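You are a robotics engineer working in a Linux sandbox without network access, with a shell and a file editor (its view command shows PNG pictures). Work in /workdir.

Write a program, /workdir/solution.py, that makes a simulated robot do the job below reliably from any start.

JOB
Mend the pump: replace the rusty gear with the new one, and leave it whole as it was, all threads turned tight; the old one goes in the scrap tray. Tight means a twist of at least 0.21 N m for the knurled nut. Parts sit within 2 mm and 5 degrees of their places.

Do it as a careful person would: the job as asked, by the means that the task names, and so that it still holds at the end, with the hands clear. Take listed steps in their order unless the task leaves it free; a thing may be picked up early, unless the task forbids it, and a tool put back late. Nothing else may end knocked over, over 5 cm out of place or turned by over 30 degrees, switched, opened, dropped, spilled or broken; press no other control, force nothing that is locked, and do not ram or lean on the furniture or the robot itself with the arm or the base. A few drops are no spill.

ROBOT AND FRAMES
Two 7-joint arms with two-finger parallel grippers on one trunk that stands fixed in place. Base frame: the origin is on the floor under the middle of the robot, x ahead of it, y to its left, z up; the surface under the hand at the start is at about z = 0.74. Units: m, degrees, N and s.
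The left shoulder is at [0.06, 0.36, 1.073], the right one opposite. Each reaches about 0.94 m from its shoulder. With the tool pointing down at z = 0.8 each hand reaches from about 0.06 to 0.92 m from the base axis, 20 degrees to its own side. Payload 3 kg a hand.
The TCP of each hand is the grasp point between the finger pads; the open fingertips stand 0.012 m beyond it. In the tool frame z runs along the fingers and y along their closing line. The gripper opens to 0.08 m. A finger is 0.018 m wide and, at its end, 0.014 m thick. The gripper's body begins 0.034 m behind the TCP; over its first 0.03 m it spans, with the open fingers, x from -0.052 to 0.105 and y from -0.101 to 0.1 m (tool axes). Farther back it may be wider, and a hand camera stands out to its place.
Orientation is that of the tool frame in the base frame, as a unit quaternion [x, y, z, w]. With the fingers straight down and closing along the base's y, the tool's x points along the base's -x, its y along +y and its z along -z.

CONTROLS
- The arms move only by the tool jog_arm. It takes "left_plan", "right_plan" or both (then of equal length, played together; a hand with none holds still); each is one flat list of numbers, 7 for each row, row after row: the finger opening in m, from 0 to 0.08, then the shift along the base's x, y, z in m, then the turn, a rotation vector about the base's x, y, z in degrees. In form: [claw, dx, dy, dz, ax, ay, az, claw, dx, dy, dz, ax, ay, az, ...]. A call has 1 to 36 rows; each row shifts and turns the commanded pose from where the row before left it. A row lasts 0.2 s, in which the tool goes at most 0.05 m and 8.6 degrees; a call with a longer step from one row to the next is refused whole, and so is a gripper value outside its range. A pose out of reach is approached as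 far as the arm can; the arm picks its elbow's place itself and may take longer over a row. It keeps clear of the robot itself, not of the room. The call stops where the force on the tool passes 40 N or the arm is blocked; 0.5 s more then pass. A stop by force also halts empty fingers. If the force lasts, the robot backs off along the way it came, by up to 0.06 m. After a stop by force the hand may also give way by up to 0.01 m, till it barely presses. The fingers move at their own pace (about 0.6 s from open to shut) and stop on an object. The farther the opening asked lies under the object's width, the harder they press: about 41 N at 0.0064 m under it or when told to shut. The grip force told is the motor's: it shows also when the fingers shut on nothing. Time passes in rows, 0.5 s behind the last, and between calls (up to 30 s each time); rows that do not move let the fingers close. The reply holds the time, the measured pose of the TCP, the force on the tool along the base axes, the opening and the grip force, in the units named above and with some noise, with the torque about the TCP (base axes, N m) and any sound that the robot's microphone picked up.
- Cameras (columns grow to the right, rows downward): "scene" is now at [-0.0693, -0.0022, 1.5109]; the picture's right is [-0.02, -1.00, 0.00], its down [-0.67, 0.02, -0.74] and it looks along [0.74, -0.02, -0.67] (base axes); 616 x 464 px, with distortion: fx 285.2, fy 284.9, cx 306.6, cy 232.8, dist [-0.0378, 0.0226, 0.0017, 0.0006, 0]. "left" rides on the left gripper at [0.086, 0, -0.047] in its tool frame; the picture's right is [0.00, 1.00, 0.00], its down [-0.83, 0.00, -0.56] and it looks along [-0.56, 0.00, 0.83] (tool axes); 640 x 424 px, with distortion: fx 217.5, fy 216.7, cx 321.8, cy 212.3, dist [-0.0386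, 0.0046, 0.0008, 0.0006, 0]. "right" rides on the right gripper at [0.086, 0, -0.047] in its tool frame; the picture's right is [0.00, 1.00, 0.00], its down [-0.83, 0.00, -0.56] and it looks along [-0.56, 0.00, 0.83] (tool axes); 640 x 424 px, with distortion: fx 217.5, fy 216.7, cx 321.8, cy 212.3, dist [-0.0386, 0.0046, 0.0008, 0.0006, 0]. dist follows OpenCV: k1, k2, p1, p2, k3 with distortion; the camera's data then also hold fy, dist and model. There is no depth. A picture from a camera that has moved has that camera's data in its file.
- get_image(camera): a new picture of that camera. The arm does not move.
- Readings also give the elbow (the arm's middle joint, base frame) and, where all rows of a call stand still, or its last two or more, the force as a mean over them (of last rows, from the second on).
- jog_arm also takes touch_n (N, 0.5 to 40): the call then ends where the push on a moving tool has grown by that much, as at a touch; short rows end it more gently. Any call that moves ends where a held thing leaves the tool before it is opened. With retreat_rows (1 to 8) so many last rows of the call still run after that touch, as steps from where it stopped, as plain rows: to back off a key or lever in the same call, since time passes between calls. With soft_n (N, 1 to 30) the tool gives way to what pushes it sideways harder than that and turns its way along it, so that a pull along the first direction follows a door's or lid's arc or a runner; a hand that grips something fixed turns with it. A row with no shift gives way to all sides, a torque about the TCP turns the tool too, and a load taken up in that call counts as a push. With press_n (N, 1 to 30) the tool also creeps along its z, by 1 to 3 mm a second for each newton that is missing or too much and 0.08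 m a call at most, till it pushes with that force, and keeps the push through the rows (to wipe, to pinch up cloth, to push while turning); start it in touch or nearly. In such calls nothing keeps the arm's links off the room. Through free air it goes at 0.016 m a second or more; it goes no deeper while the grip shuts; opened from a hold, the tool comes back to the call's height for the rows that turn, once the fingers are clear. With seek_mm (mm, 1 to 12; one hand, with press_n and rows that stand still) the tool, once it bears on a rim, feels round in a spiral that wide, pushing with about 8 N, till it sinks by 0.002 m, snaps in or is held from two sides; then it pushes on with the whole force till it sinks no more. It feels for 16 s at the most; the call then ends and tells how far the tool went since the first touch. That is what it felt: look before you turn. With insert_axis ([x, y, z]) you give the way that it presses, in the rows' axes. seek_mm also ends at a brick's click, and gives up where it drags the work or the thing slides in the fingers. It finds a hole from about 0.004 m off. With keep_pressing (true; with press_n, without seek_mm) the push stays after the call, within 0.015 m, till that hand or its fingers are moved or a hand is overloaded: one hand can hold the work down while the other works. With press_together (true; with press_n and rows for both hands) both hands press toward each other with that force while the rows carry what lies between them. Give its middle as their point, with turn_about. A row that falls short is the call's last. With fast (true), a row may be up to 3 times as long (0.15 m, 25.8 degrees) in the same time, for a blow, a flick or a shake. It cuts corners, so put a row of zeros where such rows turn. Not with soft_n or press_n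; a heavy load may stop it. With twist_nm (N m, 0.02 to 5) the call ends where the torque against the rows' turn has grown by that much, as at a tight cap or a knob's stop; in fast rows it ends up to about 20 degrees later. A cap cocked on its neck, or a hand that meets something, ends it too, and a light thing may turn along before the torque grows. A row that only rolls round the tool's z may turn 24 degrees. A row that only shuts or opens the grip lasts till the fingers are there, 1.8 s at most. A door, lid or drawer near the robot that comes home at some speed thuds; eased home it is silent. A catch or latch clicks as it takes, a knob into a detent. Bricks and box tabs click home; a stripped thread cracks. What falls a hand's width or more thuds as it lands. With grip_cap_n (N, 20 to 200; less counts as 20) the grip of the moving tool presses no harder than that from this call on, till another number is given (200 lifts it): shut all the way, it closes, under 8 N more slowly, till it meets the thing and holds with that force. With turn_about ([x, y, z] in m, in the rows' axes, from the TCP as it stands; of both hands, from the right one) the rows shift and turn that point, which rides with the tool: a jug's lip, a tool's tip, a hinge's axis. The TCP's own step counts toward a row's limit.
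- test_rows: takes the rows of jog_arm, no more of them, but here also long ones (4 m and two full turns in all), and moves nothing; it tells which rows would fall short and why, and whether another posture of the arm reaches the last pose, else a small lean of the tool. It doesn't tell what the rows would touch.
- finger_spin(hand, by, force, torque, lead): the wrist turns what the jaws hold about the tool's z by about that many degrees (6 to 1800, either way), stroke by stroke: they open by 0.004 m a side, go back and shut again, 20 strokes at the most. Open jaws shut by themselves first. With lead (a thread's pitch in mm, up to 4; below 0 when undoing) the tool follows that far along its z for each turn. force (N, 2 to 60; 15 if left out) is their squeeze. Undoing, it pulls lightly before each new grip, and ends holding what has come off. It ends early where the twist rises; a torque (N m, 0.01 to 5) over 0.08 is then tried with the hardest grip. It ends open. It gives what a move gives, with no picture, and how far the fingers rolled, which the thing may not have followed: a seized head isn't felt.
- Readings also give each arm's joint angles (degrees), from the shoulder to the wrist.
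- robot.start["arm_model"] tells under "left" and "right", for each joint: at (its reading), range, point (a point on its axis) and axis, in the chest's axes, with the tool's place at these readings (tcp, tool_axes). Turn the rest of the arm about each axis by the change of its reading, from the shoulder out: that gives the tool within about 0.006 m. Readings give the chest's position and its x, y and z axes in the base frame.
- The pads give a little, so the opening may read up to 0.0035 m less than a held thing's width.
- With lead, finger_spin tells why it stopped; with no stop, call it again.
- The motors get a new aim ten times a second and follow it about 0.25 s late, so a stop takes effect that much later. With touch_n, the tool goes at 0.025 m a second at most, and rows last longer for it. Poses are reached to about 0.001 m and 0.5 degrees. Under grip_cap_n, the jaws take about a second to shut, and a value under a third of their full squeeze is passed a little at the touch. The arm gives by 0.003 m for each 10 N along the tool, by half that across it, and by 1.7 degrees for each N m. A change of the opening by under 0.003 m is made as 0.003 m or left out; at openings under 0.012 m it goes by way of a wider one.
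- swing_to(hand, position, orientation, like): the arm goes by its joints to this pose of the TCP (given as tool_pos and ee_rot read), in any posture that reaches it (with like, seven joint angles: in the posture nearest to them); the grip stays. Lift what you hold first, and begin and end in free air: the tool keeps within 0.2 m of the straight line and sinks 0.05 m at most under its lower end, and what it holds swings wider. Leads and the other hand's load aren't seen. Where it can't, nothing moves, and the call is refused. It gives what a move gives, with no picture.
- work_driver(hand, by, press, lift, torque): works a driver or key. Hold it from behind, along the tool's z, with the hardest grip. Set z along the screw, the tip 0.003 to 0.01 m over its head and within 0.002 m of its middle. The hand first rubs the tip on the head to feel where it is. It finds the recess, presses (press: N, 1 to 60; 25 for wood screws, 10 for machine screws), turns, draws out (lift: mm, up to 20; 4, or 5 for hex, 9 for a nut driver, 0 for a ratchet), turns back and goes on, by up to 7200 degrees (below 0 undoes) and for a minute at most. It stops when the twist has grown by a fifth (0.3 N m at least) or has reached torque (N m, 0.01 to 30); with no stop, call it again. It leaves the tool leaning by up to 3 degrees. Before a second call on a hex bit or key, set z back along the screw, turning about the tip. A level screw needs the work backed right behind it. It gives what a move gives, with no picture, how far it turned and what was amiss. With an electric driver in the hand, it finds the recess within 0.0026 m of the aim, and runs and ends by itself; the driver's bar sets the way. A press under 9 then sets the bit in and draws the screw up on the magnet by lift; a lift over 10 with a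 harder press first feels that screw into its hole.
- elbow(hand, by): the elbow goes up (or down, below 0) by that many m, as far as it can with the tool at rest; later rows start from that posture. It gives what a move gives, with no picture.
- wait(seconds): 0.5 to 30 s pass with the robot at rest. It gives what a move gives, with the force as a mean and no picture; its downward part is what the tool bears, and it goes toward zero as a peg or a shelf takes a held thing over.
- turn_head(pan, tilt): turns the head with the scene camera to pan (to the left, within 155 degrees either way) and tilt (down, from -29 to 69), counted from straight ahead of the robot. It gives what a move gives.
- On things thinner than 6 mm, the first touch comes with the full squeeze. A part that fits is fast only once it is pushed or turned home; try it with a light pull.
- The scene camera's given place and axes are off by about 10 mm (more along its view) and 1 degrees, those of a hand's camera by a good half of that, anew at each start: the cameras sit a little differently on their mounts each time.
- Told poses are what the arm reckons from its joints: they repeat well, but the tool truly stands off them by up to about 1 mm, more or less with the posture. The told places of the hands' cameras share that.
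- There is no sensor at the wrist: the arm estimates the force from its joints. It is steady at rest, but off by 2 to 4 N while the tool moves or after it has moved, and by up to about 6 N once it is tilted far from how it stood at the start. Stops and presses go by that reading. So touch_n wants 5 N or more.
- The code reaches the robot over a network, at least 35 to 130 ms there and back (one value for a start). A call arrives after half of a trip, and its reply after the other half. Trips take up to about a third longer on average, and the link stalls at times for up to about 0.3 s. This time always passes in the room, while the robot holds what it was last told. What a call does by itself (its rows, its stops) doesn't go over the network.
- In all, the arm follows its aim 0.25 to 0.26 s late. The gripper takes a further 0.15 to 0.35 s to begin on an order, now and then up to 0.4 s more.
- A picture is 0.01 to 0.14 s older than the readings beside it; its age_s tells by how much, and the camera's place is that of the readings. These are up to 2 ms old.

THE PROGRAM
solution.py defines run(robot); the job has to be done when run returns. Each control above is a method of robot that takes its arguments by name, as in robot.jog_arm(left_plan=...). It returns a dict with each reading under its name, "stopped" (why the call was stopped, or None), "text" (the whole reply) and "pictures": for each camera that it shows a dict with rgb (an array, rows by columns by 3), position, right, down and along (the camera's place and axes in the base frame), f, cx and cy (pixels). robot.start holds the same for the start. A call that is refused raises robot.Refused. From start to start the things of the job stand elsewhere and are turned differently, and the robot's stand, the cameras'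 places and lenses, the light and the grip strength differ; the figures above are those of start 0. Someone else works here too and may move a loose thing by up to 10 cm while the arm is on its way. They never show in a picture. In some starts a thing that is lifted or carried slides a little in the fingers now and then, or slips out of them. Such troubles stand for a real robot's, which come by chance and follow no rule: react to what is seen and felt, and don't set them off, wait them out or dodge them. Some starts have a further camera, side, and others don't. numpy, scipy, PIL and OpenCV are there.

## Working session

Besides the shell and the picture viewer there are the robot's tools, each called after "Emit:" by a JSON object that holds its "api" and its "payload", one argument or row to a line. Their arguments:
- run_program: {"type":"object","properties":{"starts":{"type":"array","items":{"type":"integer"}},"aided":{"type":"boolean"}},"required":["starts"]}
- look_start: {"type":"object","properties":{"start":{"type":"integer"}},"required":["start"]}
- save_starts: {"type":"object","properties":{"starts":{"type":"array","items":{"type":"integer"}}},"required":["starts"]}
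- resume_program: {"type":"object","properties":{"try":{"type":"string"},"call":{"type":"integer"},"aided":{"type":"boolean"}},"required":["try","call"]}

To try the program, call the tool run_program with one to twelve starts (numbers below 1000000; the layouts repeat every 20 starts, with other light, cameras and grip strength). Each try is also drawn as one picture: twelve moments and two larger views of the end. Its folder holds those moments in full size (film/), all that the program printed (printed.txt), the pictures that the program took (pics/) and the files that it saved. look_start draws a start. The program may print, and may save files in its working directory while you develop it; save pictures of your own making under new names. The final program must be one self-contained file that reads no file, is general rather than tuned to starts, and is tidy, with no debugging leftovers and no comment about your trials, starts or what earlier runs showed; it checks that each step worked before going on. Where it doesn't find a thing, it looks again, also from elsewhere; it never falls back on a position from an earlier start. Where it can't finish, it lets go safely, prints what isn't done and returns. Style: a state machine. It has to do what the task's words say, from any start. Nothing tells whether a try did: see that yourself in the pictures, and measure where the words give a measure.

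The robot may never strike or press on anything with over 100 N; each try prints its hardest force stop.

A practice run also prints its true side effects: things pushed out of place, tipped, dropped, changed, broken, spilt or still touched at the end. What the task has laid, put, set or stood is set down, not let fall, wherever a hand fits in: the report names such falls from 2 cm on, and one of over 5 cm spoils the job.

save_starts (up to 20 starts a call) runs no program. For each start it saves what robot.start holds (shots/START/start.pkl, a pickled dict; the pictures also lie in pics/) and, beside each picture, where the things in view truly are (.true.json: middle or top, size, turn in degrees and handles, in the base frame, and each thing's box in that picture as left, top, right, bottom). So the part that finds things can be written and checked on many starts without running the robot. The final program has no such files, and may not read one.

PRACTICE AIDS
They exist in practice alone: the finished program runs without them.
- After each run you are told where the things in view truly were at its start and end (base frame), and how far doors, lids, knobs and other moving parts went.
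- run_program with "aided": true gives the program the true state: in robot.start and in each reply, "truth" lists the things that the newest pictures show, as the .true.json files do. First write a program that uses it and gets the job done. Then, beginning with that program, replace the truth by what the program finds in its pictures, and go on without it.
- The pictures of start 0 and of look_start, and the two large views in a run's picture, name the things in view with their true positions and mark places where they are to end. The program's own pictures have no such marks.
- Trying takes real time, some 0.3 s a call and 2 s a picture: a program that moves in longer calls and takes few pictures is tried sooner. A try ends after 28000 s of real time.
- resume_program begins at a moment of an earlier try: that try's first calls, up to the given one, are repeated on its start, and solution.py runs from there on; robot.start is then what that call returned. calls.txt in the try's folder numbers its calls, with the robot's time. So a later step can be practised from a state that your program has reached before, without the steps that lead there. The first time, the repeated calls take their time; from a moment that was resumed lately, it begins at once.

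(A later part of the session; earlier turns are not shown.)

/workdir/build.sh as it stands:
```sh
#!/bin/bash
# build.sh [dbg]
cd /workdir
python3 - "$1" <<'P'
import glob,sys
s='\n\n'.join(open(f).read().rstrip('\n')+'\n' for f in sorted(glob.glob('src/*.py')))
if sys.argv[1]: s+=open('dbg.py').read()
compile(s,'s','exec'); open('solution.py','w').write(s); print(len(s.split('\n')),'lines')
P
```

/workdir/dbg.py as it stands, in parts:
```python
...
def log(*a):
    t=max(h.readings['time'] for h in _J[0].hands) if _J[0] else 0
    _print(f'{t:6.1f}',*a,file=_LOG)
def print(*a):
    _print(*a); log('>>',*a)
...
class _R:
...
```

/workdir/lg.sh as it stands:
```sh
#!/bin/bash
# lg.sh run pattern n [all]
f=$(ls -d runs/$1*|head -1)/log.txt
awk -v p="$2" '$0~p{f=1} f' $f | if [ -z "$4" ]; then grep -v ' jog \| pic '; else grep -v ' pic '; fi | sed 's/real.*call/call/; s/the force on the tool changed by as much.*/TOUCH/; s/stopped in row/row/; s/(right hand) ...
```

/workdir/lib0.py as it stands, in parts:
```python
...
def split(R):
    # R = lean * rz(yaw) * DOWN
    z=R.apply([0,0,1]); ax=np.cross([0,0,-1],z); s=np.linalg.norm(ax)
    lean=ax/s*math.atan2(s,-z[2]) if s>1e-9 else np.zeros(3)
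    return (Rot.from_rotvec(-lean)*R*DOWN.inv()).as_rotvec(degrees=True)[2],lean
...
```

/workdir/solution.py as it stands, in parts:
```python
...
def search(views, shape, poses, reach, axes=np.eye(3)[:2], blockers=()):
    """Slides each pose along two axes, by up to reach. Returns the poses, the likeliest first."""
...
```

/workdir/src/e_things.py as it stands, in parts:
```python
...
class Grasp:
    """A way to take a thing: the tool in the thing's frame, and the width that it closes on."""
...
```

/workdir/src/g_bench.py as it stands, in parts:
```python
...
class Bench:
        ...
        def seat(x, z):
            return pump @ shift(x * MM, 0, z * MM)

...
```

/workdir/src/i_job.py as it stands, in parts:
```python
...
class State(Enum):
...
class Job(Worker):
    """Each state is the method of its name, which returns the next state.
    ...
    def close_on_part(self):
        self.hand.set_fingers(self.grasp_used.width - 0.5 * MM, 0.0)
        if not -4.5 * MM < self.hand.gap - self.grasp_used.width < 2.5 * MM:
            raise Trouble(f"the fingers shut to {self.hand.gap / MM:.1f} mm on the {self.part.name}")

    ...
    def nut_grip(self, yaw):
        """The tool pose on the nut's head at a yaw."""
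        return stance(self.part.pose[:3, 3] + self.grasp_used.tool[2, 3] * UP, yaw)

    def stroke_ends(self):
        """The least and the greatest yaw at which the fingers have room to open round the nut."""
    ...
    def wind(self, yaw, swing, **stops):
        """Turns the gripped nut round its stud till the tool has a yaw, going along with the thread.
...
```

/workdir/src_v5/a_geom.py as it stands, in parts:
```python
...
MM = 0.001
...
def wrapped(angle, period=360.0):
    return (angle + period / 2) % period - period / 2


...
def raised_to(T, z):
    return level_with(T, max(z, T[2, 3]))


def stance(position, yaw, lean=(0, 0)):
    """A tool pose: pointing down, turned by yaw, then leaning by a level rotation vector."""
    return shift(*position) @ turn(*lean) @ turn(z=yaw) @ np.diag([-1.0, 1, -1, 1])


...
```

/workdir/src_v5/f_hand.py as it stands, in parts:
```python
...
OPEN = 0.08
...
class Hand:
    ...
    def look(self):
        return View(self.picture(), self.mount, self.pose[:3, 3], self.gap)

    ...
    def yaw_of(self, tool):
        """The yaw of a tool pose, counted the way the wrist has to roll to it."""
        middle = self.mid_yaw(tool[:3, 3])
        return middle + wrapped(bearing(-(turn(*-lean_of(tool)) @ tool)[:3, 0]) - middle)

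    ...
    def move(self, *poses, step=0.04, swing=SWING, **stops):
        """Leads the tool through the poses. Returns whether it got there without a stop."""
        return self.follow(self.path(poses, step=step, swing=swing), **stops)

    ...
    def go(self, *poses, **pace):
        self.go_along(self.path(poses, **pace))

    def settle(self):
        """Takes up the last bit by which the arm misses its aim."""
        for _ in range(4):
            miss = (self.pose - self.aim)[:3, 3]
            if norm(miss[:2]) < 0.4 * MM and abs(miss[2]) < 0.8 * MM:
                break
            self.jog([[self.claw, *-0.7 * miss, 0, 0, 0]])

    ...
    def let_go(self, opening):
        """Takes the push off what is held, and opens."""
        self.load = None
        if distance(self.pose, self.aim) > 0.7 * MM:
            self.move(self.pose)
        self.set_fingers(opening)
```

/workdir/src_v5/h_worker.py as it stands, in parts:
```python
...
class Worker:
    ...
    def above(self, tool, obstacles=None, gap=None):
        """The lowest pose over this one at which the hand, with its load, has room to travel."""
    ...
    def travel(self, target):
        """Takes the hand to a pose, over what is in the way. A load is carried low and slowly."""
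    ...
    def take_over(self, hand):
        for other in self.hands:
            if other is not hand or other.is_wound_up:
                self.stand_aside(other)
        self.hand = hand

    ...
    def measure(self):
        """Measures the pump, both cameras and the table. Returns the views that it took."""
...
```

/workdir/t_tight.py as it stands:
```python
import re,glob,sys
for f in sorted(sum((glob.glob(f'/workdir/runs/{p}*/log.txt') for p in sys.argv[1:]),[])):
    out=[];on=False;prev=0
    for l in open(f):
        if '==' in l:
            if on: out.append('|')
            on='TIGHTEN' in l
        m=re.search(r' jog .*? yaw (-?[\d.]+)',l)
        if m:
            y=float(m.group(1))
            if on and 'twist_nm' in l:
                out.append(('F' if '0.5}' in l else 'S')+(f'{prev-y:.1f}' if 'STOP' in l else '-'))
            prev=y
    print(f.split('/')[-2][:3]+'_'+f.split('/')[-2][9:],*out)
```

```bash
cd /workdir && ./lg.sh 037_start70 'Trouble in CARRY: the right hand stopped in row 17' 110 | grep -v 'anchor\|CHOOSE\|== PLAN\|== RECOVER' | cut -c1-215
```

```text
 778.5 >> Trouble in CARRY: the right hand row 17 the held thing left the tool; the commanded pose is now the measured one
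 778.5 == RELEASE far nut SEAT call 365
 780.7 == LOCATE far nut SEAT call 367
 787.8 identify far nut 0.17 near [ 635.9 -309.7 755.6] (641.2,-303.0,759.6) tilt 86.9 yaw 129.0 0.18@18 0.17@87 0.17@17 20.6s | truth-est [ 40.3 -89.8 -4.4] tilt 180 yaw 10.0 
 787.8 leads far nut [ 680.2 -376.5] [784.2 279.5] [ 416.2 -652.5] [652.2 111.5] [652.2 15.5] [652.2 79.5] 0.3s
 816.6 identify far nut 0.64 near [ 680.2 -376.5 755.6] (682.3,-376.9,771.5) tilt 178.5 yaw 177.9 0.64@179 0.23@89 0.21@2 1.7s | truth-est [-0.2 0.3 0.2] tilt 180 yaw 10.0 
 816.6 can_pass right True (682.2,-377.6,769.5) yaw 90.0 lean [10. 0.] (459.7,-240.5,764.3) yaw 180.3 lean [ 0.5 -56.6]
 816.6 >> The right hand takes the far nut to the table.
 816.6 == GRASP far nut TABLE call 376
 825.5 confirm far nut True (682.2,-376.0,771.5) tilt 178.5 yaw 178.1 0.68@179 | truth-est [-0.1 -0.6 0.2] tilt 180 yaw 10.0
 839.5 == LIFT far nut TABLE call 386
 841.2 == CARRY far nut TABLE call 387
 841.2 >> Trouble in CARRY: the far nut cannot be put in the table as it is held
 841.2 == LIFT far nut TABLE call 387
 842.3 == CARRY far nut TABLE call 388
 846.0 load far nut grip change [ 0. -0. 0.] [-0. 0. -0.] (532.3,-432.6,792.3) tilt 179.8 yaw 118.2 0.60@180 0.59@180 0.59@180 | truth-est [-0.3 -0.4 0.4] tilt 178 yaw -50.0 target-miss [ 0.1 -0.1 21.3]
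 846.0 == LOWER far nut TABLE call 390
 851.6 load far nut grip change [0. 0. 0.] [0. 0. 0.] (532.9,-432.4,771.9) tilt 179.8 yaw 117.7 0.40@177 0.39@177 0.37@180 | truth-est [ 0.1 -0.6 -0.2] tilt 179 yaw -50.0 target-miss [0.7 0.1 0.9]
 851.6 == RELEASE far nut TABLE call 393
 855.1 == LOCATE far nut TABLE call 395
 865.5 identify far nut 0.63 near [ 532.9 -432.4 756.2] (532.8,-432.7,771.4) tilt 178.8 yaw 116.1 0.63@179 0.1s | truth-est [0.1 1. 0.4] tilt 180 yaw -50.0 
 865.5 can_pass right True (532.9,-433.4,769.3) yaw 90.0 lean [10. 0.] (459.7,-240.5,764.2) yaw 179.9 lean [ -0.2 -56.8]
 865.5 >> The right hand takes the far nut to the table.
 865.5 == GRASP far nut TABLE call 400
 876.0 confirm far nut True (532.5,-431.8,771.4) tilt 178.8 yaw 116.0 0.74@179 | truth-est [0.5 0.2 0.4] tilt 180 yaw -50.0
 884.2 == LIFT far nut TABLE call 408
 885.9 == CARRY far nut TABLE call 409
 885.9 >> Trouble in CARRY: the far nut cannot be put in the table as it is held
 885.9 == LIFT far nut TABLE call 409
 886.9 == CARRY far nut TABLE call 410
 890.6 load far nut grip change [-0. 0. 0.] [ 0. -0. -0.] (567.9,-396.7,791.3) tilt 179.8 yaw 56.0 0.59@180 0.58@180 0.58@180 | truth-est [ 0. -0.4 0.5] tilt 179 yaw -110.0 target-miss [-0.2 -0.2 20.2]
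 890.6 == LOWER far nut TABLE call 412
 895.9 load far nut grip change [-0. 0. 0.] [0. 0. 0.] (568.1,-396.6,771.3) tilt 180.0 yaw 56.1 0.41@180 0.41@180 0.41@180 | truth-est [-0.1 -0.4 0.5] tilt 179 yaw -110.0 target-miss [-0. -0.1 0.2]
 895.9 == RELEASE far nut TABLE call 415
 899.0 == LOCATE far nut TABLE call 417
 909.0 identify far nut 0.67 near [ 568.1 -396.6 755.5] (568.1,-396.8,771.6) tilt 178.6 yaw 55.1 0.67@179 0.1s | truth-est [-0.2 0.2 0.1] tilt 180 yaw -110.0 
 909.0 can_pass right True (568.1,-397.6,769.6) yaw 90.0 lean [10. 0.] (459.7,-240.5,764.1) yaw 179.8 lean [ -0.3 -56.7]
 909.0 >> The right hand takes the far nut to the table.
 909.0 == GRASP far nut TABLE call 422
 919.7 confirm far nut True (567.7,-396.2,771.6) tilt 178.6 yaw 55.5 0.75@179 | truth-est [ 0.2 -0.4 0.1] tilt 180 yaw -110.0
 933.8 == LIFT far nut TABLE call 432
 935.6 == CARRY far nut TABLE call 433
 941.9 load far nut grip change [0. 0. 0.] [0. 0. 0.] (457.1,-241.2,784.4) tilt 112.0 yaw 118.4 0.28@112 0.27@115 0.26@113 | truth-est [0.3 0.2 0.6] tilt 114 yaw -43.0 target-miss [-0.4 -0.7 20.1]
 941.9 >> Trouble in CARRY: the far nut does not show in the fingers
 941.9 == LIFT far nut TABLE call 435
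 943.9 == CARRY far nut TABLE call 436
 943.9 >> Trouble in CARRY: the far nut cannot be put in the table as it is held
 943.9 == PUT_DOWN far nut TABLE call 436
 947.8 >> Trouble in PUT_DOWN: the right hand does not get where it is sent
 950.3 == RELEASE far nut TABLE call 438
 952.8 == LOCATE far nut TABLE call 440
 961.3 identify far nut 0.56 near [ 486.4 -287.5 758.5] (455.5,-288.9,746.7) tilt 71.4 yaw 8.4 0.56@71 0.32@94 0.11@90 1.5s | truth-est [ 0.6 -0. 0.3] tilt 72 yaw -124.0 
 961.3 right hand would fall short: row 1, 2, 3, 4, 5, 6 (row 1: joint 5, 6 at its end (1 is at the shoulder); short by 0.021 m and 19.0 degrees; another posture of the arm reaches the last pose)
 961.3 can_pass right False (479.5,-289.0,757.2) yaw 179.8 lean [ 0.1 30. ] (469.9,-240.5,766.0) yaw 180.0 lean [ 0. -41.4]
 961.3 right hand would fall short: row 1, 2, 3, 4, 5 (row 1: joint 5, 6 at its end (1 is at the shoulder); short by 0.021 m and 19.0 degrees; another posture of the arm reaches the last pose)
 961.3 can_pass right False (479.3,-289.0,757.4) yaw 179.8 lean [ 0.1 25. ] (469.6,-240.5,765.7) yaw 180.0 lean [ 0. -46.4]
 961.3 right hand would fall short: row 1, 2, 3, 4, 5 (row 1: joint 5, 6 at its end (1 is at the shoulder); short by 0.02 m and 19.0 degrees; another posture of the arm reaches the last pose)
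 961.3 can_pass right False (479.0,-289.0,757.5) yaw 179.8 lean [ 0.1 20. ] (469.4,-240.5,765.5) yaw 180.0 lean [ -0. -51.4]
 961.3 right hand would fall short: row 1, 2, 3, 4, 5 (row 1: joint 5, 6 at its end (1 is at the shoulder); short by 0.017 m and 16.0 degrees; another posture of the arm reaches the last pose)
 961.3 can_pass right False (478.7,-289.0,757.6) yaw 179.8 lean [ 0.1 15. ] (469.3,-240.5,765.3) yaw 180.0 lean [ -0. -56.4]
 961.3 right hand would fall short: row 1, 2, 3, 4, 5, 6 (row 1: joint 5, 6 at its end (1 is at the shoulder); short by 0.021 m and 28.0 degrees; another posture of the arm reaches the last pose)
 961.3 can_pass right False (479.8,-289.0,757.1) yaw -0.2 lean [ 0.1 35. ] (470.1,-240.5,766.1) yaw 0.0 lean [ 0. -36.4]
 961.3 right hand would fall short: row 1, 2, 3, 4, 5, 6, 7, 8 (row 1: joint 5, 6 at its end (1 is at the shoulder); short by 0.021 m and 28.0 degrees; another posture of the arm reaches the last pose)
 961.3 can_pass right False (480.0,-289.0,756.9) yaw -0.2 lean [ 0.1 40. ] (470.3,-240.5,766.3) yaw 0.0 lean [ 0. -31.4]
 961.3 right hand would fall short: row 1, 2, 3, 4, 5, 6 (row 1: joint 5, 6 at its end (1 is at the shoulder); short by 0.02 m and 19.0 degrees; another posture of the arm reaches the last pose)
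 961.3 can_pass right False (481.3,-289.0,760.3) yaw 179.8 lean [ 0.1 30. ] (467.5,-240.5,768.6) yaw 180.0 lean [ 0. -41.4]
 961.3 right hand would fall short: row 1, 2, 3, 4, 5 (row 1: joint 5, 6 at its end (1 is at the shoulder); short by 0.02 m and 19.0 degrees; another posture of the arm reaches the last pose)
 961.3 can_pass right False (480.7,-289.0,760.5) yaw 179.8 lean [ 0.1 25. ] (467.1,-240.5,768.2) yaw 180.0 lean [ 0. -46.4]
 961.3 right hand would fall short: row 1, 2, 3, 4, 5 (row 1: joint 5, 6 at its end (1 is at the shoulder); short by 0.02 m and 19.0 degrees; another posture of the arm reaches the last pose)
 961.3 can_pass right False (480.2,-289.0,760.8) yaw 179.8 lean [ 0.1 20. ] (466.7,-240.5,767.7) yaw 180.0 lean [ -0. -51.4]
 961.3 right hand would fall short: row 1, 2, 3, 4, 5 (row 1: joint 5, 6 at its end (1 is at the shoulder); short by 0.017 m and 16.0 degrees; another posture of the arm reaches the last pose)
 961.3 can_pass right False (479.6,-289.0,761.0) yaw 179.8 lean [ 0.1 15. ] (466.3,-240.5,767.2) yaw 180.0 lean [ -0. -56.4]
 961.3 right hand would fall short: row 1, 2, 3, 4, 5, 6 (row 1: joint 5, 6 at its end (1 is at the shoulder); short by 0.021 m and 28.0 degrees; another posture of the arm reaches the last pose)
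 961.3 can_pass right False (481.8,-289.0,759.9) yaw -0.2 lean [ 0.1 35. ] (468.0,-240.5,769.0) yaw 0.0 lean [ 0. -36.4]
 961.3 right hand would fall short: row 1, 2, 3, 4, 5, 6, 7, 8 (row 1: joint 5, 6 at its end (1 is at the shoulder); short by 0.021 m and 28.0 degrees; another posture of the arm reaches the last pose)
 961.3 can_pass right False (482.3,-289.0,759.6) yaw -0.2 lean [ 0.1 40. ] (468.5,-240.5,769.3) yaw -0.0 lean [ 0. -31.4]
 961.3 right hand would fall short: row 1, 2, 3, 4, 5 (row 1: joint 5, 6 at its end (1 is at the shoulder); short by 0.02 m and 18.0 degrees; another posture of the arm reaches the last pose)
 961.3 can_pass right False (479.7,-287.4,760.7) yaw 172.7 lean [-13.4 15.8] (466.3,-240.5,767.2) yaw 180.0 lean [ -0. -56.4]
 961.3 right hand would fall short: row 1, 2, 3, 4, 5 (row 1: joint 5, 6 at its end (1 is at the shoulder); short by 0.013 m and 14.0 degrees; another posture of the arm reaches the last pose)
 961.3 can_pass right False (479.7,-290.6,760.7) yaw 186.9 lean [13.5 15.7] (466.3,-240.5,767.2) yaw 180.0 lean [ 0. -56.4]
 961.3 right hand would fall short: row 1, 2, 3, 4, 5 (row 1: joint 5, 6 at its end (1 is at the shoulder); short by 0.017 m and 18.0 degrees; another posture of the arm reaches the last pose)
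 961.3 can_pass right False (480.2,-290.5,760.6) yaw 187.6 lean [12.8 20.7] (466.7,-240.5,767.7) yaw 180.0 lean [ 0. -51.4]
 970.6 unwind right (389.8,-559.9,1060.6) yaw -0.0 lean [0. 0.1] [-9.5, -29.7, -20.5, 148.1, -11.5, 60.7, -21.7] None
 970.6 can_pass left True (479.7,-287.4,760.7) yaw -187.3 lean [-13.4 15.8] (466.3,-240.5,767.2) yaw -180.0 lean [ -0. -56.4]
 970.6 >> The left hand takes the far nut to the table.
 970.6 == GRASP far nut TABLE call 462
 978.9 confirm far nut True (455.8,-289.7,746.7) tilt 71.4 yaw 9.3 0.55@71 | truth-est [0.3 0.6 0.3] tilt 72 yaw -124.0
 988.5 == LIFT far nut TABLE call 472
 991.2 == CARRY far nut TABLE call 474
 995.4 load far nut grip change [ 0. 0. -0.] [-0. -0. 0.] (472.3,-239.9,760.9) tilt 0.5 yaw 18.6 0.83@1 0.83@1 0.83@1 | truth-est [-0.5 0.9 1.4] tilt 2 yaw -140.0 target-miss [ 0.2 0.6 21.1]
 995.4 == LOWER far nut TABLE call 476
1000.8 load far nut grip change [0. 0. 0.] [-0. -0. 0.] (472.4,-240.0,739.3) tilt 0.1 yaw 18.7 0.91@0 0.91@0 0.91@0 | truth-est [-0.4 1. 1. ] tilt 1 yaw -140.0 target-miss [ 0.2 0.5 -0.6]
1000.8 == RELEASE far nut TABLE call 479
1004.4 == LOCATE far nut TABLE call 482
1026.0 identify far nut 0.18 near [ 472.4 -240. 755. ] (450.6,-227.6,768.2) tilt 123.0 yaw -179.9 0.18@123 0.10@65 0.09@91 7.7s | truth-est [ 15.2 -90.4 -3.6] tilt 180 yaw 152.0 
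1026.0 leads far nut [ 476.2 -312.5] [ 832.2 -300.5] [808.2 339.5] [624.2 19.5] [624.2 95.5] [1024.2 -316.5] 0.2s
1040.4 identify far nut 0.61 near [ 476.2 -312.5 755.6] (479.3,-317.8,771.4) tilt 179.0 yaw 178.3 0.61@179 0.24@72 0.22@87 1.5s | truth-est [-0.5 -0. 0.4] tilt 180 yaw 152.0 
```

```bash
cd /workdir && for s in 73 79; do echo "-- $s"; awk '/== SCREW/{f=1} /== RELEASE/{if(f)print "|"; f=0} /== TIGHTEN/{print "T"} f&&/wound/' runs/037_start$s/log.txt | sed 's/.*wound //; s/grip//; s/| truth-est//; s/tilt 0//; s/  */ /g' | tr '\n' ';' | cut -c1-2300; echo; done; grep -n -i 'torque\|0.024' t_*.py | head -5; ls runs | head -30 | tr '\n' ' '
```

```text
-- 73
True est z 838.3 39.2 [-0.1 0.6 1. ] yaw -163.0;True est z 837.2 39.9 [-0.1 0.6 1. ] yaw -113.0;True est z 836.2 40.0 [-0.1 0.6 1.1] yaw -61.0;True est z 835.1 40.2 [-0.1 0.6 1.2] yaw -9.0;True est z 834.0 39.7 [-0.1 0.6 1.2] yaw 43.0;True est z 833.0 40.1 [-0.1 0.6 0.3] yaw 95.0;True est z 831.9 39.9 [-0.1 0.6 0.4] yaw 147.0;False est z 831.8 39.8 [-0.1 0.6 0.4] yaw 136.0;T;False est z 831.8 39.6 [-0.1 0.6 0.4] yaw 134.0;False est z 831.8 40.2 [-0.1 0.6 0.4] yaw 127.0;True est z 831.6 40.3 [-0.1 0.6 0.7] yaw 117.0;False est z 831.6 40.2 [-0.1 0.6 0.7] yaw 117.0;False est z 831.5 39.5 [-0.1 0.6 0.7] yaw 112.0;False est z 831.5 39.4 [-0.1 0.6 0.7] yaw 112.0;False est z 831.5 39.4 [-0.1 0.6 0.7] yaw 112.0;False est z 831.5 40.2 [-0.1 0.6 0.7] yaw 111.0;|;True est z 838.3 39.3 [-0.1 0.6 0.9] yaw -125.0;True est z 837.3 39.8 [-0.1 0.6 1. ] yaw -74.0;True est z 836.2 40.0 [-0.1 0.6 1.1] yaw -22.0;True est z 835.1 40.2 [-0.1 0.6 1.1] yaw 30.0;True est z 834.0 40.2 [-0.1 0.6 1.2] yaw 82.0;True est z 833.0 39.6 [-0.1 0.6 1.3] yaw 133.0;True est z 831.9 39.7 [-0.1 0.6 0.3] yaw -174.0;False est z 831.8 39.9 [-0.1 0.6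 0.4] yaw 164.0;T;False est z 831.8 39.4 [-0.1 0.6 0.5] yaw 153.0;False est z 831.8 39.8 [-0.1 0.6 0.5] yaw 151.0;True est z 831.6 40.0 [-0.1 0.6 0.7] yaw 140.0;False est z 831.6 39.8 [-0.1 0.6 0.7] yaw 140.0;False est z 831.6 40.3 [-0.1 0.6 0.7] yaw 140.0;False est z 831.6 40.2 [-0.1 0.6 0.7] yaw 140.0;|;

-- 79
True est z 838.6 35.0 [0.4 0. 0.7] yaw 152.0;True est z 837.5 35.7 [0.4 0. 0.7] yaw -156.0;True est z 836.4 36.4 [0.4 0. 0.8] yaw -105.0;True est z 835.4 36.0 [0.4 0. 0.9] yaw -53.0;True est z 834.3 36.2 [0.4 0. 1. ] yaw -1.0;True est z 833.2 36.2 [0.4 0. 0. ] yaw 51.0;True est z 832.2 36.0 [0.4 0. 0.1] yaw 103.0;False est z 832.1 36.3 [0.4 0. 0.2] yaw 87.0;T;False est z 832.1 36.0 [0.4 0. 0.2] yaw 81.0;True est z 832.0 35.8 [0.4 0. 0.2] yaw 74.0;False est z 832.0 35.5 [0.4 0. 0.2] yaw 73.0;False est z 832.0 36.0 [0.4 0. 0.2] yaw 73.0;False est z 832.0 35.4 [0.4 0. 0.2] yaw 73.0;False est z 832.0 35.9 [0.4 0. 0.2] yaw 73.0;False est z 832.0 36.1 [0.4 0. 0.2] yaw 72.0;False est z 832.0 35.5 [0.4 0. 0.3] yaw 72.0;|;True est z 838.6 35.8 [-0.1 0. 0.6] yaw 147.0;True est z 837.5 36.1 [-0.1 0. 0.7] yaw -162.0;True est z 836.5 35.9 [-0.1 0. 0.8] yaw -111.0;True est z 835.4 35.8 [-0.1 0. 0.9] yaw -58.0;True est z 834.3 35.8 [-0.1 0. 0.9] yaw -7.0;True est z 833.3 36.4 [-0.1 0. 1. ] yaw 45.0;True est z 832.2 36.2 [-0.1 0. 0.1] yaw 98.0;False est z 832.1 36.4 [-0.1 0. 0.1] yaw 78.0;T;False est z 832.1 35.8 [-0.1 0. 0.2] yaw 67.0;False est z 832.1 36.4 [-0.1 0. 0.2] yaw 66.0;False est z 832.1 35.8 [-0.1 0. 0.2] yaw 66.0;False est z 832.1 35.7 [-0.1 0. 0.2] yaw 65.0;False est z 832.1 35.7 [-0.1 0. 0.2] yaw 64.0;False est z 832.1 35.8 [-0.1 0. 0.2] yaw 64.0;|;

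002_start0 003_start2 004_start2 005_start2 006_start2 007_start2 008_start2 009_start2 010_start3 010_start5 011_start2 012_start1 012_start11 012_start13 012_start2 012_start6 012_start7 013_start2 014_start2 015_start3 015_start4 015_start5 015_start9 016_start4 016_start9 017_start11 017_start4 017_start6 018_start0 018_start1 
```

```bash
cd /workdir && cp dbg_plain.py dbg.py && cat >> dbg.py <<'P'
def _tn(nut):
    c=[t for t in _TRUTH.get('now',[]) if t['name']=='knurled nut' and norm(np.array(t['centre'][:2])-nut.seat[:2,3])<0.01]
    return (c[0]['yaw'],c[0]['centre'][2]) if c else (None,0)
def _measure(job,tag,nuts):
    job.take_over(job.hands[0]); h=job.hand
    for nut in nuts:
        job.part=nut; job.grasp_used=Grasp(stance((0,0,23.5*MM),0),28,11,0); nut.pose=nut.seat
        y0=job.stroke_ends()[0]
        h.claw=job.grasp_used.opening; job.travel(job.above(job.nut_grip(y0))); job.look()
        h.go(raised_to(job.nut_grip(y0),h.aim[2,3])); h.move(job.nut_grip(y0),step=0.004,touch_n=8); h.go(job.nut_grip(y0)); h.settle()
        a=_tn(nut); job.close_on_part(); seq=[a]
        for k in range(1,45):
            job.wind(y0+3*k,swing=3); seq.append(_tn(nut))
            if seq[-1][1]>0.8325: break
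        _print('UNDO',tag,nut.name,'from',a,'step up between',wrapped(seq[-2][0]-a[0]),'and',wrapped(seq[-1][0]-a[0]),seq[-1],'fingers',3*k,file=_LOG)
        h.let_go(job.grasp_used.opening); h.go(job.above(h.aim,gap=OPEN),step=0.015); h.claw=OPEN
_survey=Job.survey
def _sv(self):
    r=_survey(self); _measure(self,'as found',self.bench.nuts); return r
Job.survey=_sv
def run(robot):
    try: j=Job(_R(robot)); j.run(); _measure(j,'after job',j.bench.nuts); j.take_over(None)
    except Exception: log(_tb.format_exc()); raise
P
./build.sh dbg
```

```text
2390 lines
```

Emit:
{"api": "run_program", "payload": {
  "starts": [73,75,79,91,94,96],
  "aided": true
}}

```text
start 73: the program ran to its end; ended at 1931 s after 814 calls; force stops 0; side effects: none; picture: runs/038_start73/film.png
truly, at the start (base frame, m): drive gear middle [0.68, 0.019, 0.798], turned -90.0 degrees; new gear middle [0.798, 0.093, 0.767], turned -139.0 degrees; wear plate middle [0.68, 0.0, 0.798], turned -90.0 degrees; pump cover middle [0.68, 0.0, 0.813], turned -90.0 degrees; knurled nut middle [0.68, 0.058, 0.832], turned -90.0 degrees; knurled nut middle [0.68, -0.058, 0.832], turned -90.0 degrees; scrap top [0.73, 0.3, 0.744], turned -90.0 degrees; scrap tray middle [0.73, 0.3, 0.755], turned -90.0 degrees; gear block middle [0.74, -0.24, 0.752], turned -90.0 degrees
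truly, at the end (base frame, m): drive gear middle [0.68, 0.019, 0.799], turned -89.0 degrees; new gear middle [0.68, -0.02, 0.787], turned -90.0 degrees; wear plate middle [0.68, 0.0, 0.798], turned -90.0 degrees; pump cover middle [0.68, 0.0, 0.813], turned -90.0 degrees; knurled nut middle [0.68, 0.058, 0.833], turned -105.0 degrees; knurled nut middle [0.68, -0.058, 0.833], turned 143.0 degrees; rusty gear middle [0.729, 0.303, 0.768], turned -173.0 degrees; scrap top [0.73, 0.3, 0.744], turned -90.0 degrees
The right hand takes the shaft-side nut to the table.
The right hand takes the far nut to the table.
Trouble in CARRY: the right hand stopped in row 19 (right hand): the held thing left the tool; the commanded pose is now the measured one
The right hand takes the cover to the table.
The right hand takes the wear plate to the table.
Trouble in CARRY: the right hand stopped in row 17 (right hand): the held thing left the tool; the commanded pose is now the measured one
The left hand takes the rusty gear to the tray.
Trouble in CARRY: the left hand stopped in row 14 (left hand): the held thing left the tool; the commanded pose is now the measured one
The left hand takes the rusty gear to the tray.
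Trouble in LIFT: the left hand stopped in row 7 (left hand): the held thing left the tool; the commanded pose is now the measured one
The left hand takes the rusty gear to the tray.
The left hand takes the new gear to the table.
The right hand takes the new gear to its seat.
The right hand takes the wear plate to its seat.
The right hand takes the cover to its seat.
The right hand takes the far nut to the table.
The right hand takes the far nut to its seat.
The right hand takes the shaft-side nut to its seat.
Done: the new gear is in, the pump is whole and tight, the rusty gear is in the tray.

start 75: the program ran to its end; ended at 1799 s after 774 calls; force stops 0; side effects: none; picture: runs/038_start75/film.png
truly, at the start (base frame, m): drive gear middle [0.63, -0.031, 0.798], turned -90.0 degrees; new gear middle [0.739, -0.129, 0.767], turned -21.0 degrees; wear plate middle [0.63, -0.05, 0.798], turned -90.0 degrees; pump cover middle [0.63, -0.05, 0.813], turned -90.0 degrees; knurled nut middle [0.63, 0.008, 0.832], turned -90.0 degrees; knurled nut middle [0.63, -0.108, 0.832], turned -90.0 degrees; scrap top [0.68, 0.25, 0.744], turned -90.0 degrees; scrap tray middle [0.68, 0.25, 0.755], turned -90.0 degrees; gear block middle [0.69, -0.29, 0.752], turned -90.0 degrees
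truly, at the end (base frame, m): drive gear middle [0.63, -0.031, 0.799], turned -90.0 degrees; new gear middle [0.63, -0.069, 0.787], turned 48.0 degrees; wear plate middle [0.63, -0.05, 0.798], turned -90.0 degrees; pump cover middle [0.63, -0.05, 0.813], turned -90.0 degrees; knurled nut middle [0.63, 0.008, 0.833], turned -79.0 degrees; knurled nut middle [0.63, -0.108, 0.833], turned 33.0 degrees; rusty gear middle [0.662, 0.221, 0.771], turned -76.0 degrees; scrap top [0.68, 0.25, 0.744], turned -90.0 degrees
The right hand takes the shaft-side nut to the table.
Trouble in CARRY: the right hand stopped in row 29 (right hand): the held thing left the tool; the commanded pose is now the measured one
The right hand takes the far nut to the table.
The right hand takes the cover to the table.
The right hand takes the wear plate to the table.
The right hand takes the rusty gear to the tray.
The right hand takes the new gear to its seat.
Trouble in CARRY: the right hand stopped in row 7 (right hand): the held thing left the tool; the commanded pose is now the measured one
The right hand takes the new gear to the table.
The right hand takes the new gear to the table.
The right hand takes the new gear to its seat.
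The right hand takes the wear plate to its seat.
The right hand takes the cover to its seat.
The right hand takes the far nut to its seat.
The right hand takes the shaft-side nut to the table.
The right hand takes the shaft-side nut to the table.
The right hand takes the shaft-side nut to its seat.
Done: the new gear is in, the pump is whole and tight, the rusty gear is in the tray.

start 79: the program ran to its end; ended at 1395 s after 656 calls; force stops 0; side effects: none; picture: runs/038_start79/film.png
truly, at the start (base frame, m): drive gear middle [0.73, -0.131, 0.798], turned -90.0 degrees; new gear middle [0.801, -0.514, 0.767], turned -20.0 degrees; wear plate middle [0.73, -0.15, 0.798], turned -90.0 degrees; pump cover middle [0.73, -0.15, 0.813], turned -90.0 degrees; knurled nut middle [0.73, -0.092, 0.832], turned -90.0 degrees; knurled nut middle [0.73, -0.208, 0.832], turned -90.0 degrees; scrap top [0.78, 0.15, 0.744], turned -90.0 degrees; gear block middle [0.79, -0.39, 0.752], turned -90.0 degrees; scrap tray middle [0.78, 0.15, 0.755], turned -90.0 degrees
truly, at the end (base frame, m): drive gear middle [0.73, -0.131, 0.799], turned -86.0 degrees; new gear middle [0.73, -0.17, 0.787], turned -65.0 degrees; wear plate middle [0.73, -0.15, 0.798], turned -90.0 degrees; pump cover middle [0.73, -0.15, 0.813], turned -90.0 degrees; knurled nut middle [0.73, -0.092, 0.833], turned -105.0 degrees; knurled nut middle [0.73, -0.208, 0.833], turned 165.0 degrees; rusty gear middle [0.757, 0.113, 0.771], turned -76.0 degrees; scrap top [0.78, 0.15, 0.744], turned -90.0 degrees
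The right hand takes the shaft-side nut to the table.
The right hand takes the far nut to the table.
The right hand takes the cover to the table.
The right hand takes the wear plate to the table.
The right hand takes the rusty gear to the tray.
The right hand takes the new gear to its seat.
The right hand takes the wear plate to its seat.
The right hand takes the cover to its seat.
The right hand takes the far nut to its seat.
The right hand takes the shaft-side nut to its seat.
Done: the new gear is in, the pump is whole and tight, the rusty gear is in the tray.

start 91: the program ran to its end; ended at 1542 s after 716 calls; force stops 0; side effects: none; picture: runs/038_start91/film.png
truly, at the start (base frame, m): drive gear middle [0.63, -0.081, 0.798], turned -90.0 degrees; new gear middle [0.777, -0.342, 0.767], turned -131.0 degrees; wear plate middle [0.63, -0.1, 0.798], turned -90.0 degrees; pump cover middle [0.63, -0.1, 0.813], turned -90.0 degrees; knurled nut middle [0.63, -0.042, 0.832], turned -90.0 degrees; knurled nut middle [0.63, -0.158, 0.832], turned -90.0 degrees; scrap top [0.68, 0.2, 0.744], turned -90.0 degrees; scrap tray middle [0.68, 0.2, 0.755], turned -90.0 degrees; gear block middle [0.69, -0.34, 0.752], turned -90.0 degrees
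truly, at the end (base frame, m): drive gear middle [0.63, -0.081, 0.799], turned -89.0 degrees; wear plate middle [0.63, -0.1, 0.798], turned -90.0 degrees; pump cover middle [0.63, -0.1, 0.813], turned -90.0 degrees; knurled nut middle [0.63, -0.042, 0.833], turned -136.0 degrees; knurled nut middle [0.63, -0.158, 0.833], turned -66.0 degrees; rusty gear middle [0.68, 0.17, 0.771], turned -16.0 degrees; scrap top [0.68, 0.2, 0.744], turned -90.0 degrees
The right hand takes the shaft-side nut to the table.
The right hand takes the far nut to the table.
The right hand takes the cover to the table.
The right hand takes the wear plate to the table.
The right hand takes the rusty gear to the tray.
The right hand takes the new gear to its seat.
The right hand takes the wear plate to its seat.
The right hand takes the cover to its seat.
The right hand takes the far nut to its seat.
The right hand takes the shaft-side nut to its seat.
The shaft-side nut has not got to its seat; trying again.
The shaft-side nut has not got to its seat; trying again.
The shaft-side nut has not got to its seat; trying again.
Done: the new gear is in, the pump is whole and tight, the rusty gear is in the tray.

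start 94: the program ran to its end; ended at 1554 s after 721 calls; force stops 0; side effects: none; picture: runs/038_start94/film.png
truly, at the start (base frame, m): drive gear middle [0.73, -0.131, 0.798], turned -90.0 degrees; new gear middle [0.718, -0.348, 0.767], turned -40.0 degrees; wear plate middle [0.73, -0.15, 0.798], turned -90.0 degrees; pump cover middle [0.73, -0.15, 0.813], turned -90.0 degrees; knurled nut middle [0.73, -0.092, 0.832], turned -90.0 degrees; knurled nut middle [0.73, -0.208, 0.832], turned -90.0 degrees; scrap top [0.78, 0.15, 0.744], turned -90.0 degrees; scrap tray middle [0.78, 0.15, 0.755], turned -90.0 degrees
truly, at the end (base frame, m): drive gear middle [0.73, -0.131, 0.799], turned -90.0 degrees; wear plate middle [0.73, -0.15, 0.798], turned -90.0 degrees; pump cover middle [0.73, -0.15, 0.813], turned -90.0 degrees; knurled nut middle [0.73, -0.092, 0.833], turned -121.0 degrees; knurled nut middle [0.73, -0.208, 0.833], turned 161.0 degrees; rusty gear middle [0.757, 0.112, 0.771], turned -90.0 degrees; scrap top [0.78, 0.15, 0.744], turned -90.0 degrees
The right hand takes the shaft-side nut to the table.
The right hand takes the far nut to the table.
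The right hand takes the cover to the table.
The right hand takes the wear plate to the table.
The right hand takes the rusty gear to the tray.
The right hand takes the new gear to its seat.
The right hand takes the wear plate to its seat.
The right hand takes the cover to its seat.
The right hand takes the far nut to its seat.
The right hand takes the shaft-side nut to its seat.
Done: the new gear is in, the pump is whole and tight, the rusty gear is in the tray.

start 96: the program ran to its end; ended at 1506 s after 691 calls; force stops 0; side effects: none; picture: runs/038_start96/film.png
truly, at the start (base frame, m): drive gear middle [0.63, -0.081, 0.798], turned -90.0 degrees; new gear middle [0.731, -0.079, 0.767], turned -176.0 degrees; wear plate middle [0.63, -0.1, 0.798], turned -90.0 degrees; pump cover middle [0.63, -0.1, 0.813], turned -90.0 degrees; knurled nut middle [0.63, -0.042, 0.832], turned -90.0 degrees; knurled nut middle [0.63, -0.158, 0.832], turned -90.0 degrees; scrap top [0.68, 0.2, 0.744], turned -90.0 degrees; scrap tray middle [0.68, 0.2, 0.755], turned -90.0 degrees; gear block middle [0.69, -0.34, 0.752], turned -90.0 degrees
truly, at the end (base frame, m): drive gear middle [0.63, -0.081, 0.799], turned -91.0 degrees; new gear middle [0.63, -0.12, 0.787], turned -172.0 degrees; wear plate middle [0.63, -0.1, 0.798], turned -90.0 degrees; pump cover middle [0.63, -0.1, 0.813], turned -90.0 degrees; knurled nut middle [0.63, -0.042, 0.833], turned -75.0 degrees; knurled nut middle [0.63, -0.158, 0.833], turned -152.0 degrees; rusty gear middle [0.681, 0.174, 0.771], turned 164.0 degrees; scrap top [0.68, 0.2, 0.744], turned -90.0 degrees
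The right hand takes the shaft-side nut to the table.
The right hand takes the far nut to the table.
The right hand takes the cover to the table.
The right hand takes the wear plate to the table.
Trouble in LIFT: the right hand stopped in row 7 (right hand): the held thing left the tool; the commanded pose is now the measured one
The right hand takes the wear plate to the table.
The right hand takes the rusty gear to the tray.
The right hand takes the new gear to its seat.
The right hand takes the wear plate to its seat.
Trouble in LIFT: the right hand stopped in row 6 (right hand): the held thing left the tool; the commanded pose is now the measured one
The right hand takes the wear plate to its seat.
The right hand takes the cover to its seat.
The right hand takes the far nut to its seat.
The right hand takes the shaft-side nut to its seat.
Done: the new gear is in, the pump is whole and tight, the rusty gear is in the tray.
```

```bash
cd /workdir && cp clean_v2.py solution.py; grep -H UNDO runs/038*/log.txt | sed 's/runs.038_start//; s/.log.txt:UNDO//'; python3 t_tight.py 038
```

```text
73 as found far nut from (-90.0, 0.832) step up between 33.0 and 36.0 (-54.0, 0.833) fingers 36
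73 as found shaft-side nut from (-90.0, 0.832) step up between 33.0 and 36.0 (-54.0, 0.833) fingers 36
73 after job far nut from (90.0, 0.832) step up between 50.0 and 53.0 (143.0, 0.833) fingers 54
73 after job shaft-side nut from (-168.0, 0.832) step up between 59.0 and 62.0 (-106.0, 0.833) fingers 69
75 as found far nut from (-90.0, 0.832) step up between 32.0 and 35.0 (-55.0, 0.833) fingers 36
75 as found shaft-side nut from (-90.0, 0.832) step up between 33.0 and 36.0 (-54.0, 0.833) fingers 36
75 after job far nut from (-12.0, 0.832) step up between 42.0 and 45.0 (33.0, 0.833) fingers 48
75 after job shaft-side nut from (-121.0, 0.832) step up between 38.0 and 42.0 (-79.0, 0.833) fingers 42
79 as found far nut from (-90.0, 0.832) step up between 30.0 and 33.0 (-57.0, 0.833) fingers 33
79 as found shaft-side nut from (-90.0, 0.832) step up between 33.0 and 35.0 (-55.0, 0.833) fingers 36
79 after job far nut from (110.0, 0.832) step up between 51.0 and 54.0 (164.0, 0.833) fingers 57
79 after job shaft-side nut from (-168.0, 0.832) step up between 60.0 and 63.0 (-105.0, 0.833) fingers 66
91 as found far nut from (-90.0, 0.832) step up between 32.0 and 36.0 (-54.0, 0.833) fingers 36
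91 as found shaft-side nut from (-90.0, 0.832) step up between 30.0 and 33.0 (-57.0, 0.833) fingers 33
91 after job far nut from (-125.0, 0.832) step up between 55.0 and 58.0 (-67.0, 0.833) fingers 63
91 after job shaft-side nut from (168.0, 0.832) step up between 52.0 and 55.0 (-137.0, 0.833) fingers 57
94 as found far nut from (-90.0, 0.832) step up between 30.0 and 33.0 (-57.0, 0.833) fingers 33
94 as found shaft-side nut from (-90.0, 0.832) step up between 33.0 and 36.0 (-54.0, 0.833) fingers 36
94 after job far nut from (102.0, 0.832) step up between 56.0 and 59.0 (161.0, 0.833) fingers 63
94 after job shaft-side nut from (171.0, 0.832) step up between 64.0 and 67.0 (-122.0, 0.833) fingers 72
96 as found far nut from (-90.0, 0.832) step up between 33.0 and 36.0 (-54.0, 0.833) fingers 36
96 as found shaft-side nut from (-90.0, 0.832) step up between 30.0 and 33.0 (-57.0, 0.833) fingers 33
96 after job far nut from (150.0, 0.832) step up between 55.0 and 58.0 (-152.0, 0.833) fingers 66
96 after job shaft-side nut from (-137.0, 0.832) step up between 58.0 and 61.0 (-76.0, 0.833) fingers 66
038_73 F14.9 S1.1 F1.4 S0.8 F1.4 S0.3 | F- S0.5 F1.1 S1.9 F1.0 S0.7 |
038_75 F12.1 S0.3 F3.4 S0.7 F0.9 S0.3 | F9.3 S0.4 F1.2 S0.9 F1.9 S0.6 |
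038_79 F8.8 S0.5 F5.7 S4.9 F0.9 S0.5 | F4.1 S0.7 F16.4 S0.3 F- S0.7 |
038_91 F15.7 S0.9 F0.5 S0.4 F1.0 S0.9 | F3.3 S0.7 F0.8 S2.3 F2.1 S0.3 |
038_94 F- S- F- S- F- S- F- S6.6 F19.1 S1.0 F1.2 S0.8 F0.6 S1.8 | F- S- F- S10.6 F- S0.5 F3.2 S0.2 F0.8 S0.5 |
038_96 F22.9 S0.9 F9.0 S4.3 F4.4 S0.4 | F46.2 S0.7 F18.4 S0.6 F0.7 S2.1 |
```

```bash
cd /workdir && cat > t_phi.py <<'P'
import re,glob,sys
def wr(a): return (a+180)%360-180
for f in sorted(sum((glob.glob(f'/workdir/runs/{p}*/log.txt') for p in sys.argv[1:]),[])):
    L=open(f).read().split('\n')
    for nut in ('far nut','shaft-side nut'):
        u=[l for l in L if f'UNDO after job {nut}' in l]
        if not u: continue
        m=re.search(r'from \((-?[\d.]+).*between (-?[\d.]+) and (-?[\d.]+)',u[0]); y,a,b=map(float,m.groups())
        zero=y+(a+b)/2-33; on=False; out=[]; tw=''
        for l in L:
            if '==' in l: on=('SCREW' in l or 'TIGHTEN' in l) and 'UNSCREW' not in l and nut in l
            if on and 'twist_nm' in l: tw=re.search(r"twist_nm': ([\d.]+)",l).group(1); hy=float(re.search(r'yaw (-?[\d.]+)',l).group(1))
            if on and 'wound' in l:
                g=re.search(r'grip ([\d.]+)',l).group(1); z=float(re.search(r'est z ([\d.]+)',l).group(1))
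                out.append(f"{tw[1:]}{'s' if 'False' in l else '-'}{wr(zero-float(l.split()[-1])):+.0f}")
        print(f.split('/')[-2][9:],nut[:3],'grip',g,*out[6:])
P
python3 t_phi.py 038; grep -n -i -B1 -A3 'twist' runs/038_start75/log.txt | grep 'STOP' | tail -2 | cut -c1-330; grep -l -i 'torque' runs/00*/solution.py runs/01[0-1]*/solution.py
```

```text
73 far grip 39.8 .25--8 .25s-0 .5s+14 .25s+16 .5s+16 .25s+16 .5s+18 .25s+18
73 sha grip 39.6 .25--6 .25s+2 .5-+28 .25s+28 .5s+28 .25s+28 .5s+28 .25s+28
75 far grip 34.7 .25--6 .25s-2 .5s+8 .25s+8 .5s+12 .25s+12 .5s+10 .25s+10
75 sha grip 35.2 .25--13 .25s-3 .5s+5 .25s+5 .5s+7 .25s+7 .5s+7 .25s+7
79 far grip 36.5 .25--12 .25s+6 .5s+14 .25s+14 .5s+18 .25s+20 .5s+20 .25s+20
79 sha grip 35.8 .25--6 .25s+4 .5s+8 .25s+8 .5s+22 .25s+24 .5-+28 .25s+28
91 far grip 45.6 .25--92 .25s+8 .5s+22 .25s+22 .5s+22 .25s+22 .5s+24 .25s+24
91 sha grip 45.1 .5--4 .5--56 .25--108 .25s+12 .5s+16 .25s+16 .5s+16 .25s+18 .5s+20 .25s+20
94 far grip 46.7 .25s+56 .5-+116 .25-+136 .5--164 .25--144 .5--84 .25--64 .5--4 .25s+4 .5s+22 .25s+22 .5s+22 .25s+24 .5s+24 .25s+24
94 sha grip 47.4 .5-+128 .25s-154 .5--94 .25--74 .5--14 .25s-4 .5-+32 .25s+32 .5s+34 .25s+34 .5s+34 .25s+34
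96 far grip 34.8 .25--8 .25s+2 .5s+18 .25s+20 .5s+24 .25s+24 .5s+24 .25s+24
96 sha grip 35.3 .5--178 .25s+6 .5s+26 .25s+26 .5s+26 .25s+26 .5s+26 .25s+26
1051:1696.5    jog r 33 {'twist_nm': 0.5} (629.2,8.4,839.2) yaw 230.9 lean [ 0.  -0.1] gap 27.8 F [ 1.7  0.5 -0.9] err [0. 0. 0.] q 8 44 29 96 -27 47 -182 STOP stopped in row 3 (right hand): the torque grew by the amount asked; the commanded pose is now the measured one
1056:1702.9    jog r 13 {'twist_nm': 0.25} (629.2,8.4,839.0) yaw 231.4 lean [ 0.1 -0.2] gap 27.8 F [ 1.4  0.1 -1.5] err [0. 0. 0.] q 8 44 29 96 -27 47 -183 STOP stopped in row 3 (right hand): the torque grew by the amount asked; the commanded pose is now the measured one
runs/002_start0/solution.py
runs/003_start2/solution.py
runs/004_start2/solution.py
runs/005_start2/solution.py
runs/006_start2/solution.py
runs/007_start2/solution.py
runs/008_start2/solution.py
runs/009_start2/solution.py
runs/010_start3/solution.py
runs/010_start5/solution.py
runs/011_start2/solution.py
```

```bash
cd /workdir && grep -h -o 'heard: .*' runs/0[23]*/log.txt | sort | uniq -c; cp dbg.py dbg_step.py; cp dbg_plain.py dbg.py && cat >> dbg.py <<'P'
def _tn(nut):
    c=[t for t in _TRUTH.get('now',[]) if t['name']=='knurled nut' and norm(np.array(t['centre'][:2])-nut.seat[:2,3])<0.01]
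    return -wrapped(c[0]['yaw']+90) if c else None
def _sv(job):
    job.measure(); job.take_over(job.hands[0]); h=job.hand; nut=job.bench.nuts[0]; job.surveyed=True
    job.part=nut; job.grasp_used=Grasp(stance((0,0,23.5*MM),0),28,11,0); nut.pose=nut.seat
    y0=job.stroke_ends()[1]-80
    h.claw=job.grasp_used.opening; h.go(raised_to(h.aim,0.95)); h.go(raised_to(job.nut_grip(y0),0.95)); h.go(raised_to(job.nut_grip(y0),0.88)); job.look()
    h.move(job.nut_grip(y0),step=0.004,touch_n=8); h.go(job.nut_grip(y0)); h.settle(); job.close_on_part()
    for tw in (0.15,0.15,0.21,0.21,0.3,0.3,0.4,0.4,0.5,0.5,0.6,0.6,0.7,0.7):
        job.wind(h.yaw_of(h.aim)+_tn(nut)+40,swing=7); a=_tn(nut); y=h.yaw_of(h.aim)
        free=job.wind(y-80,swing=2.4,twist_nm=tw)
        _print('CURVE',tw,'-' if free else 's',_tn(nut),'slip',round(y-h.yaw_of(h.pose)-(_tn(nut)-a)),file=_LOG)
    h.let_go(job.grasp_used.opening); h.go(raised_to(h.aim,0.95))
    return State.END
Job.survey=_sv
P
./build.sh dbg
```

```text
      7 heard: thud
2383 lines
```

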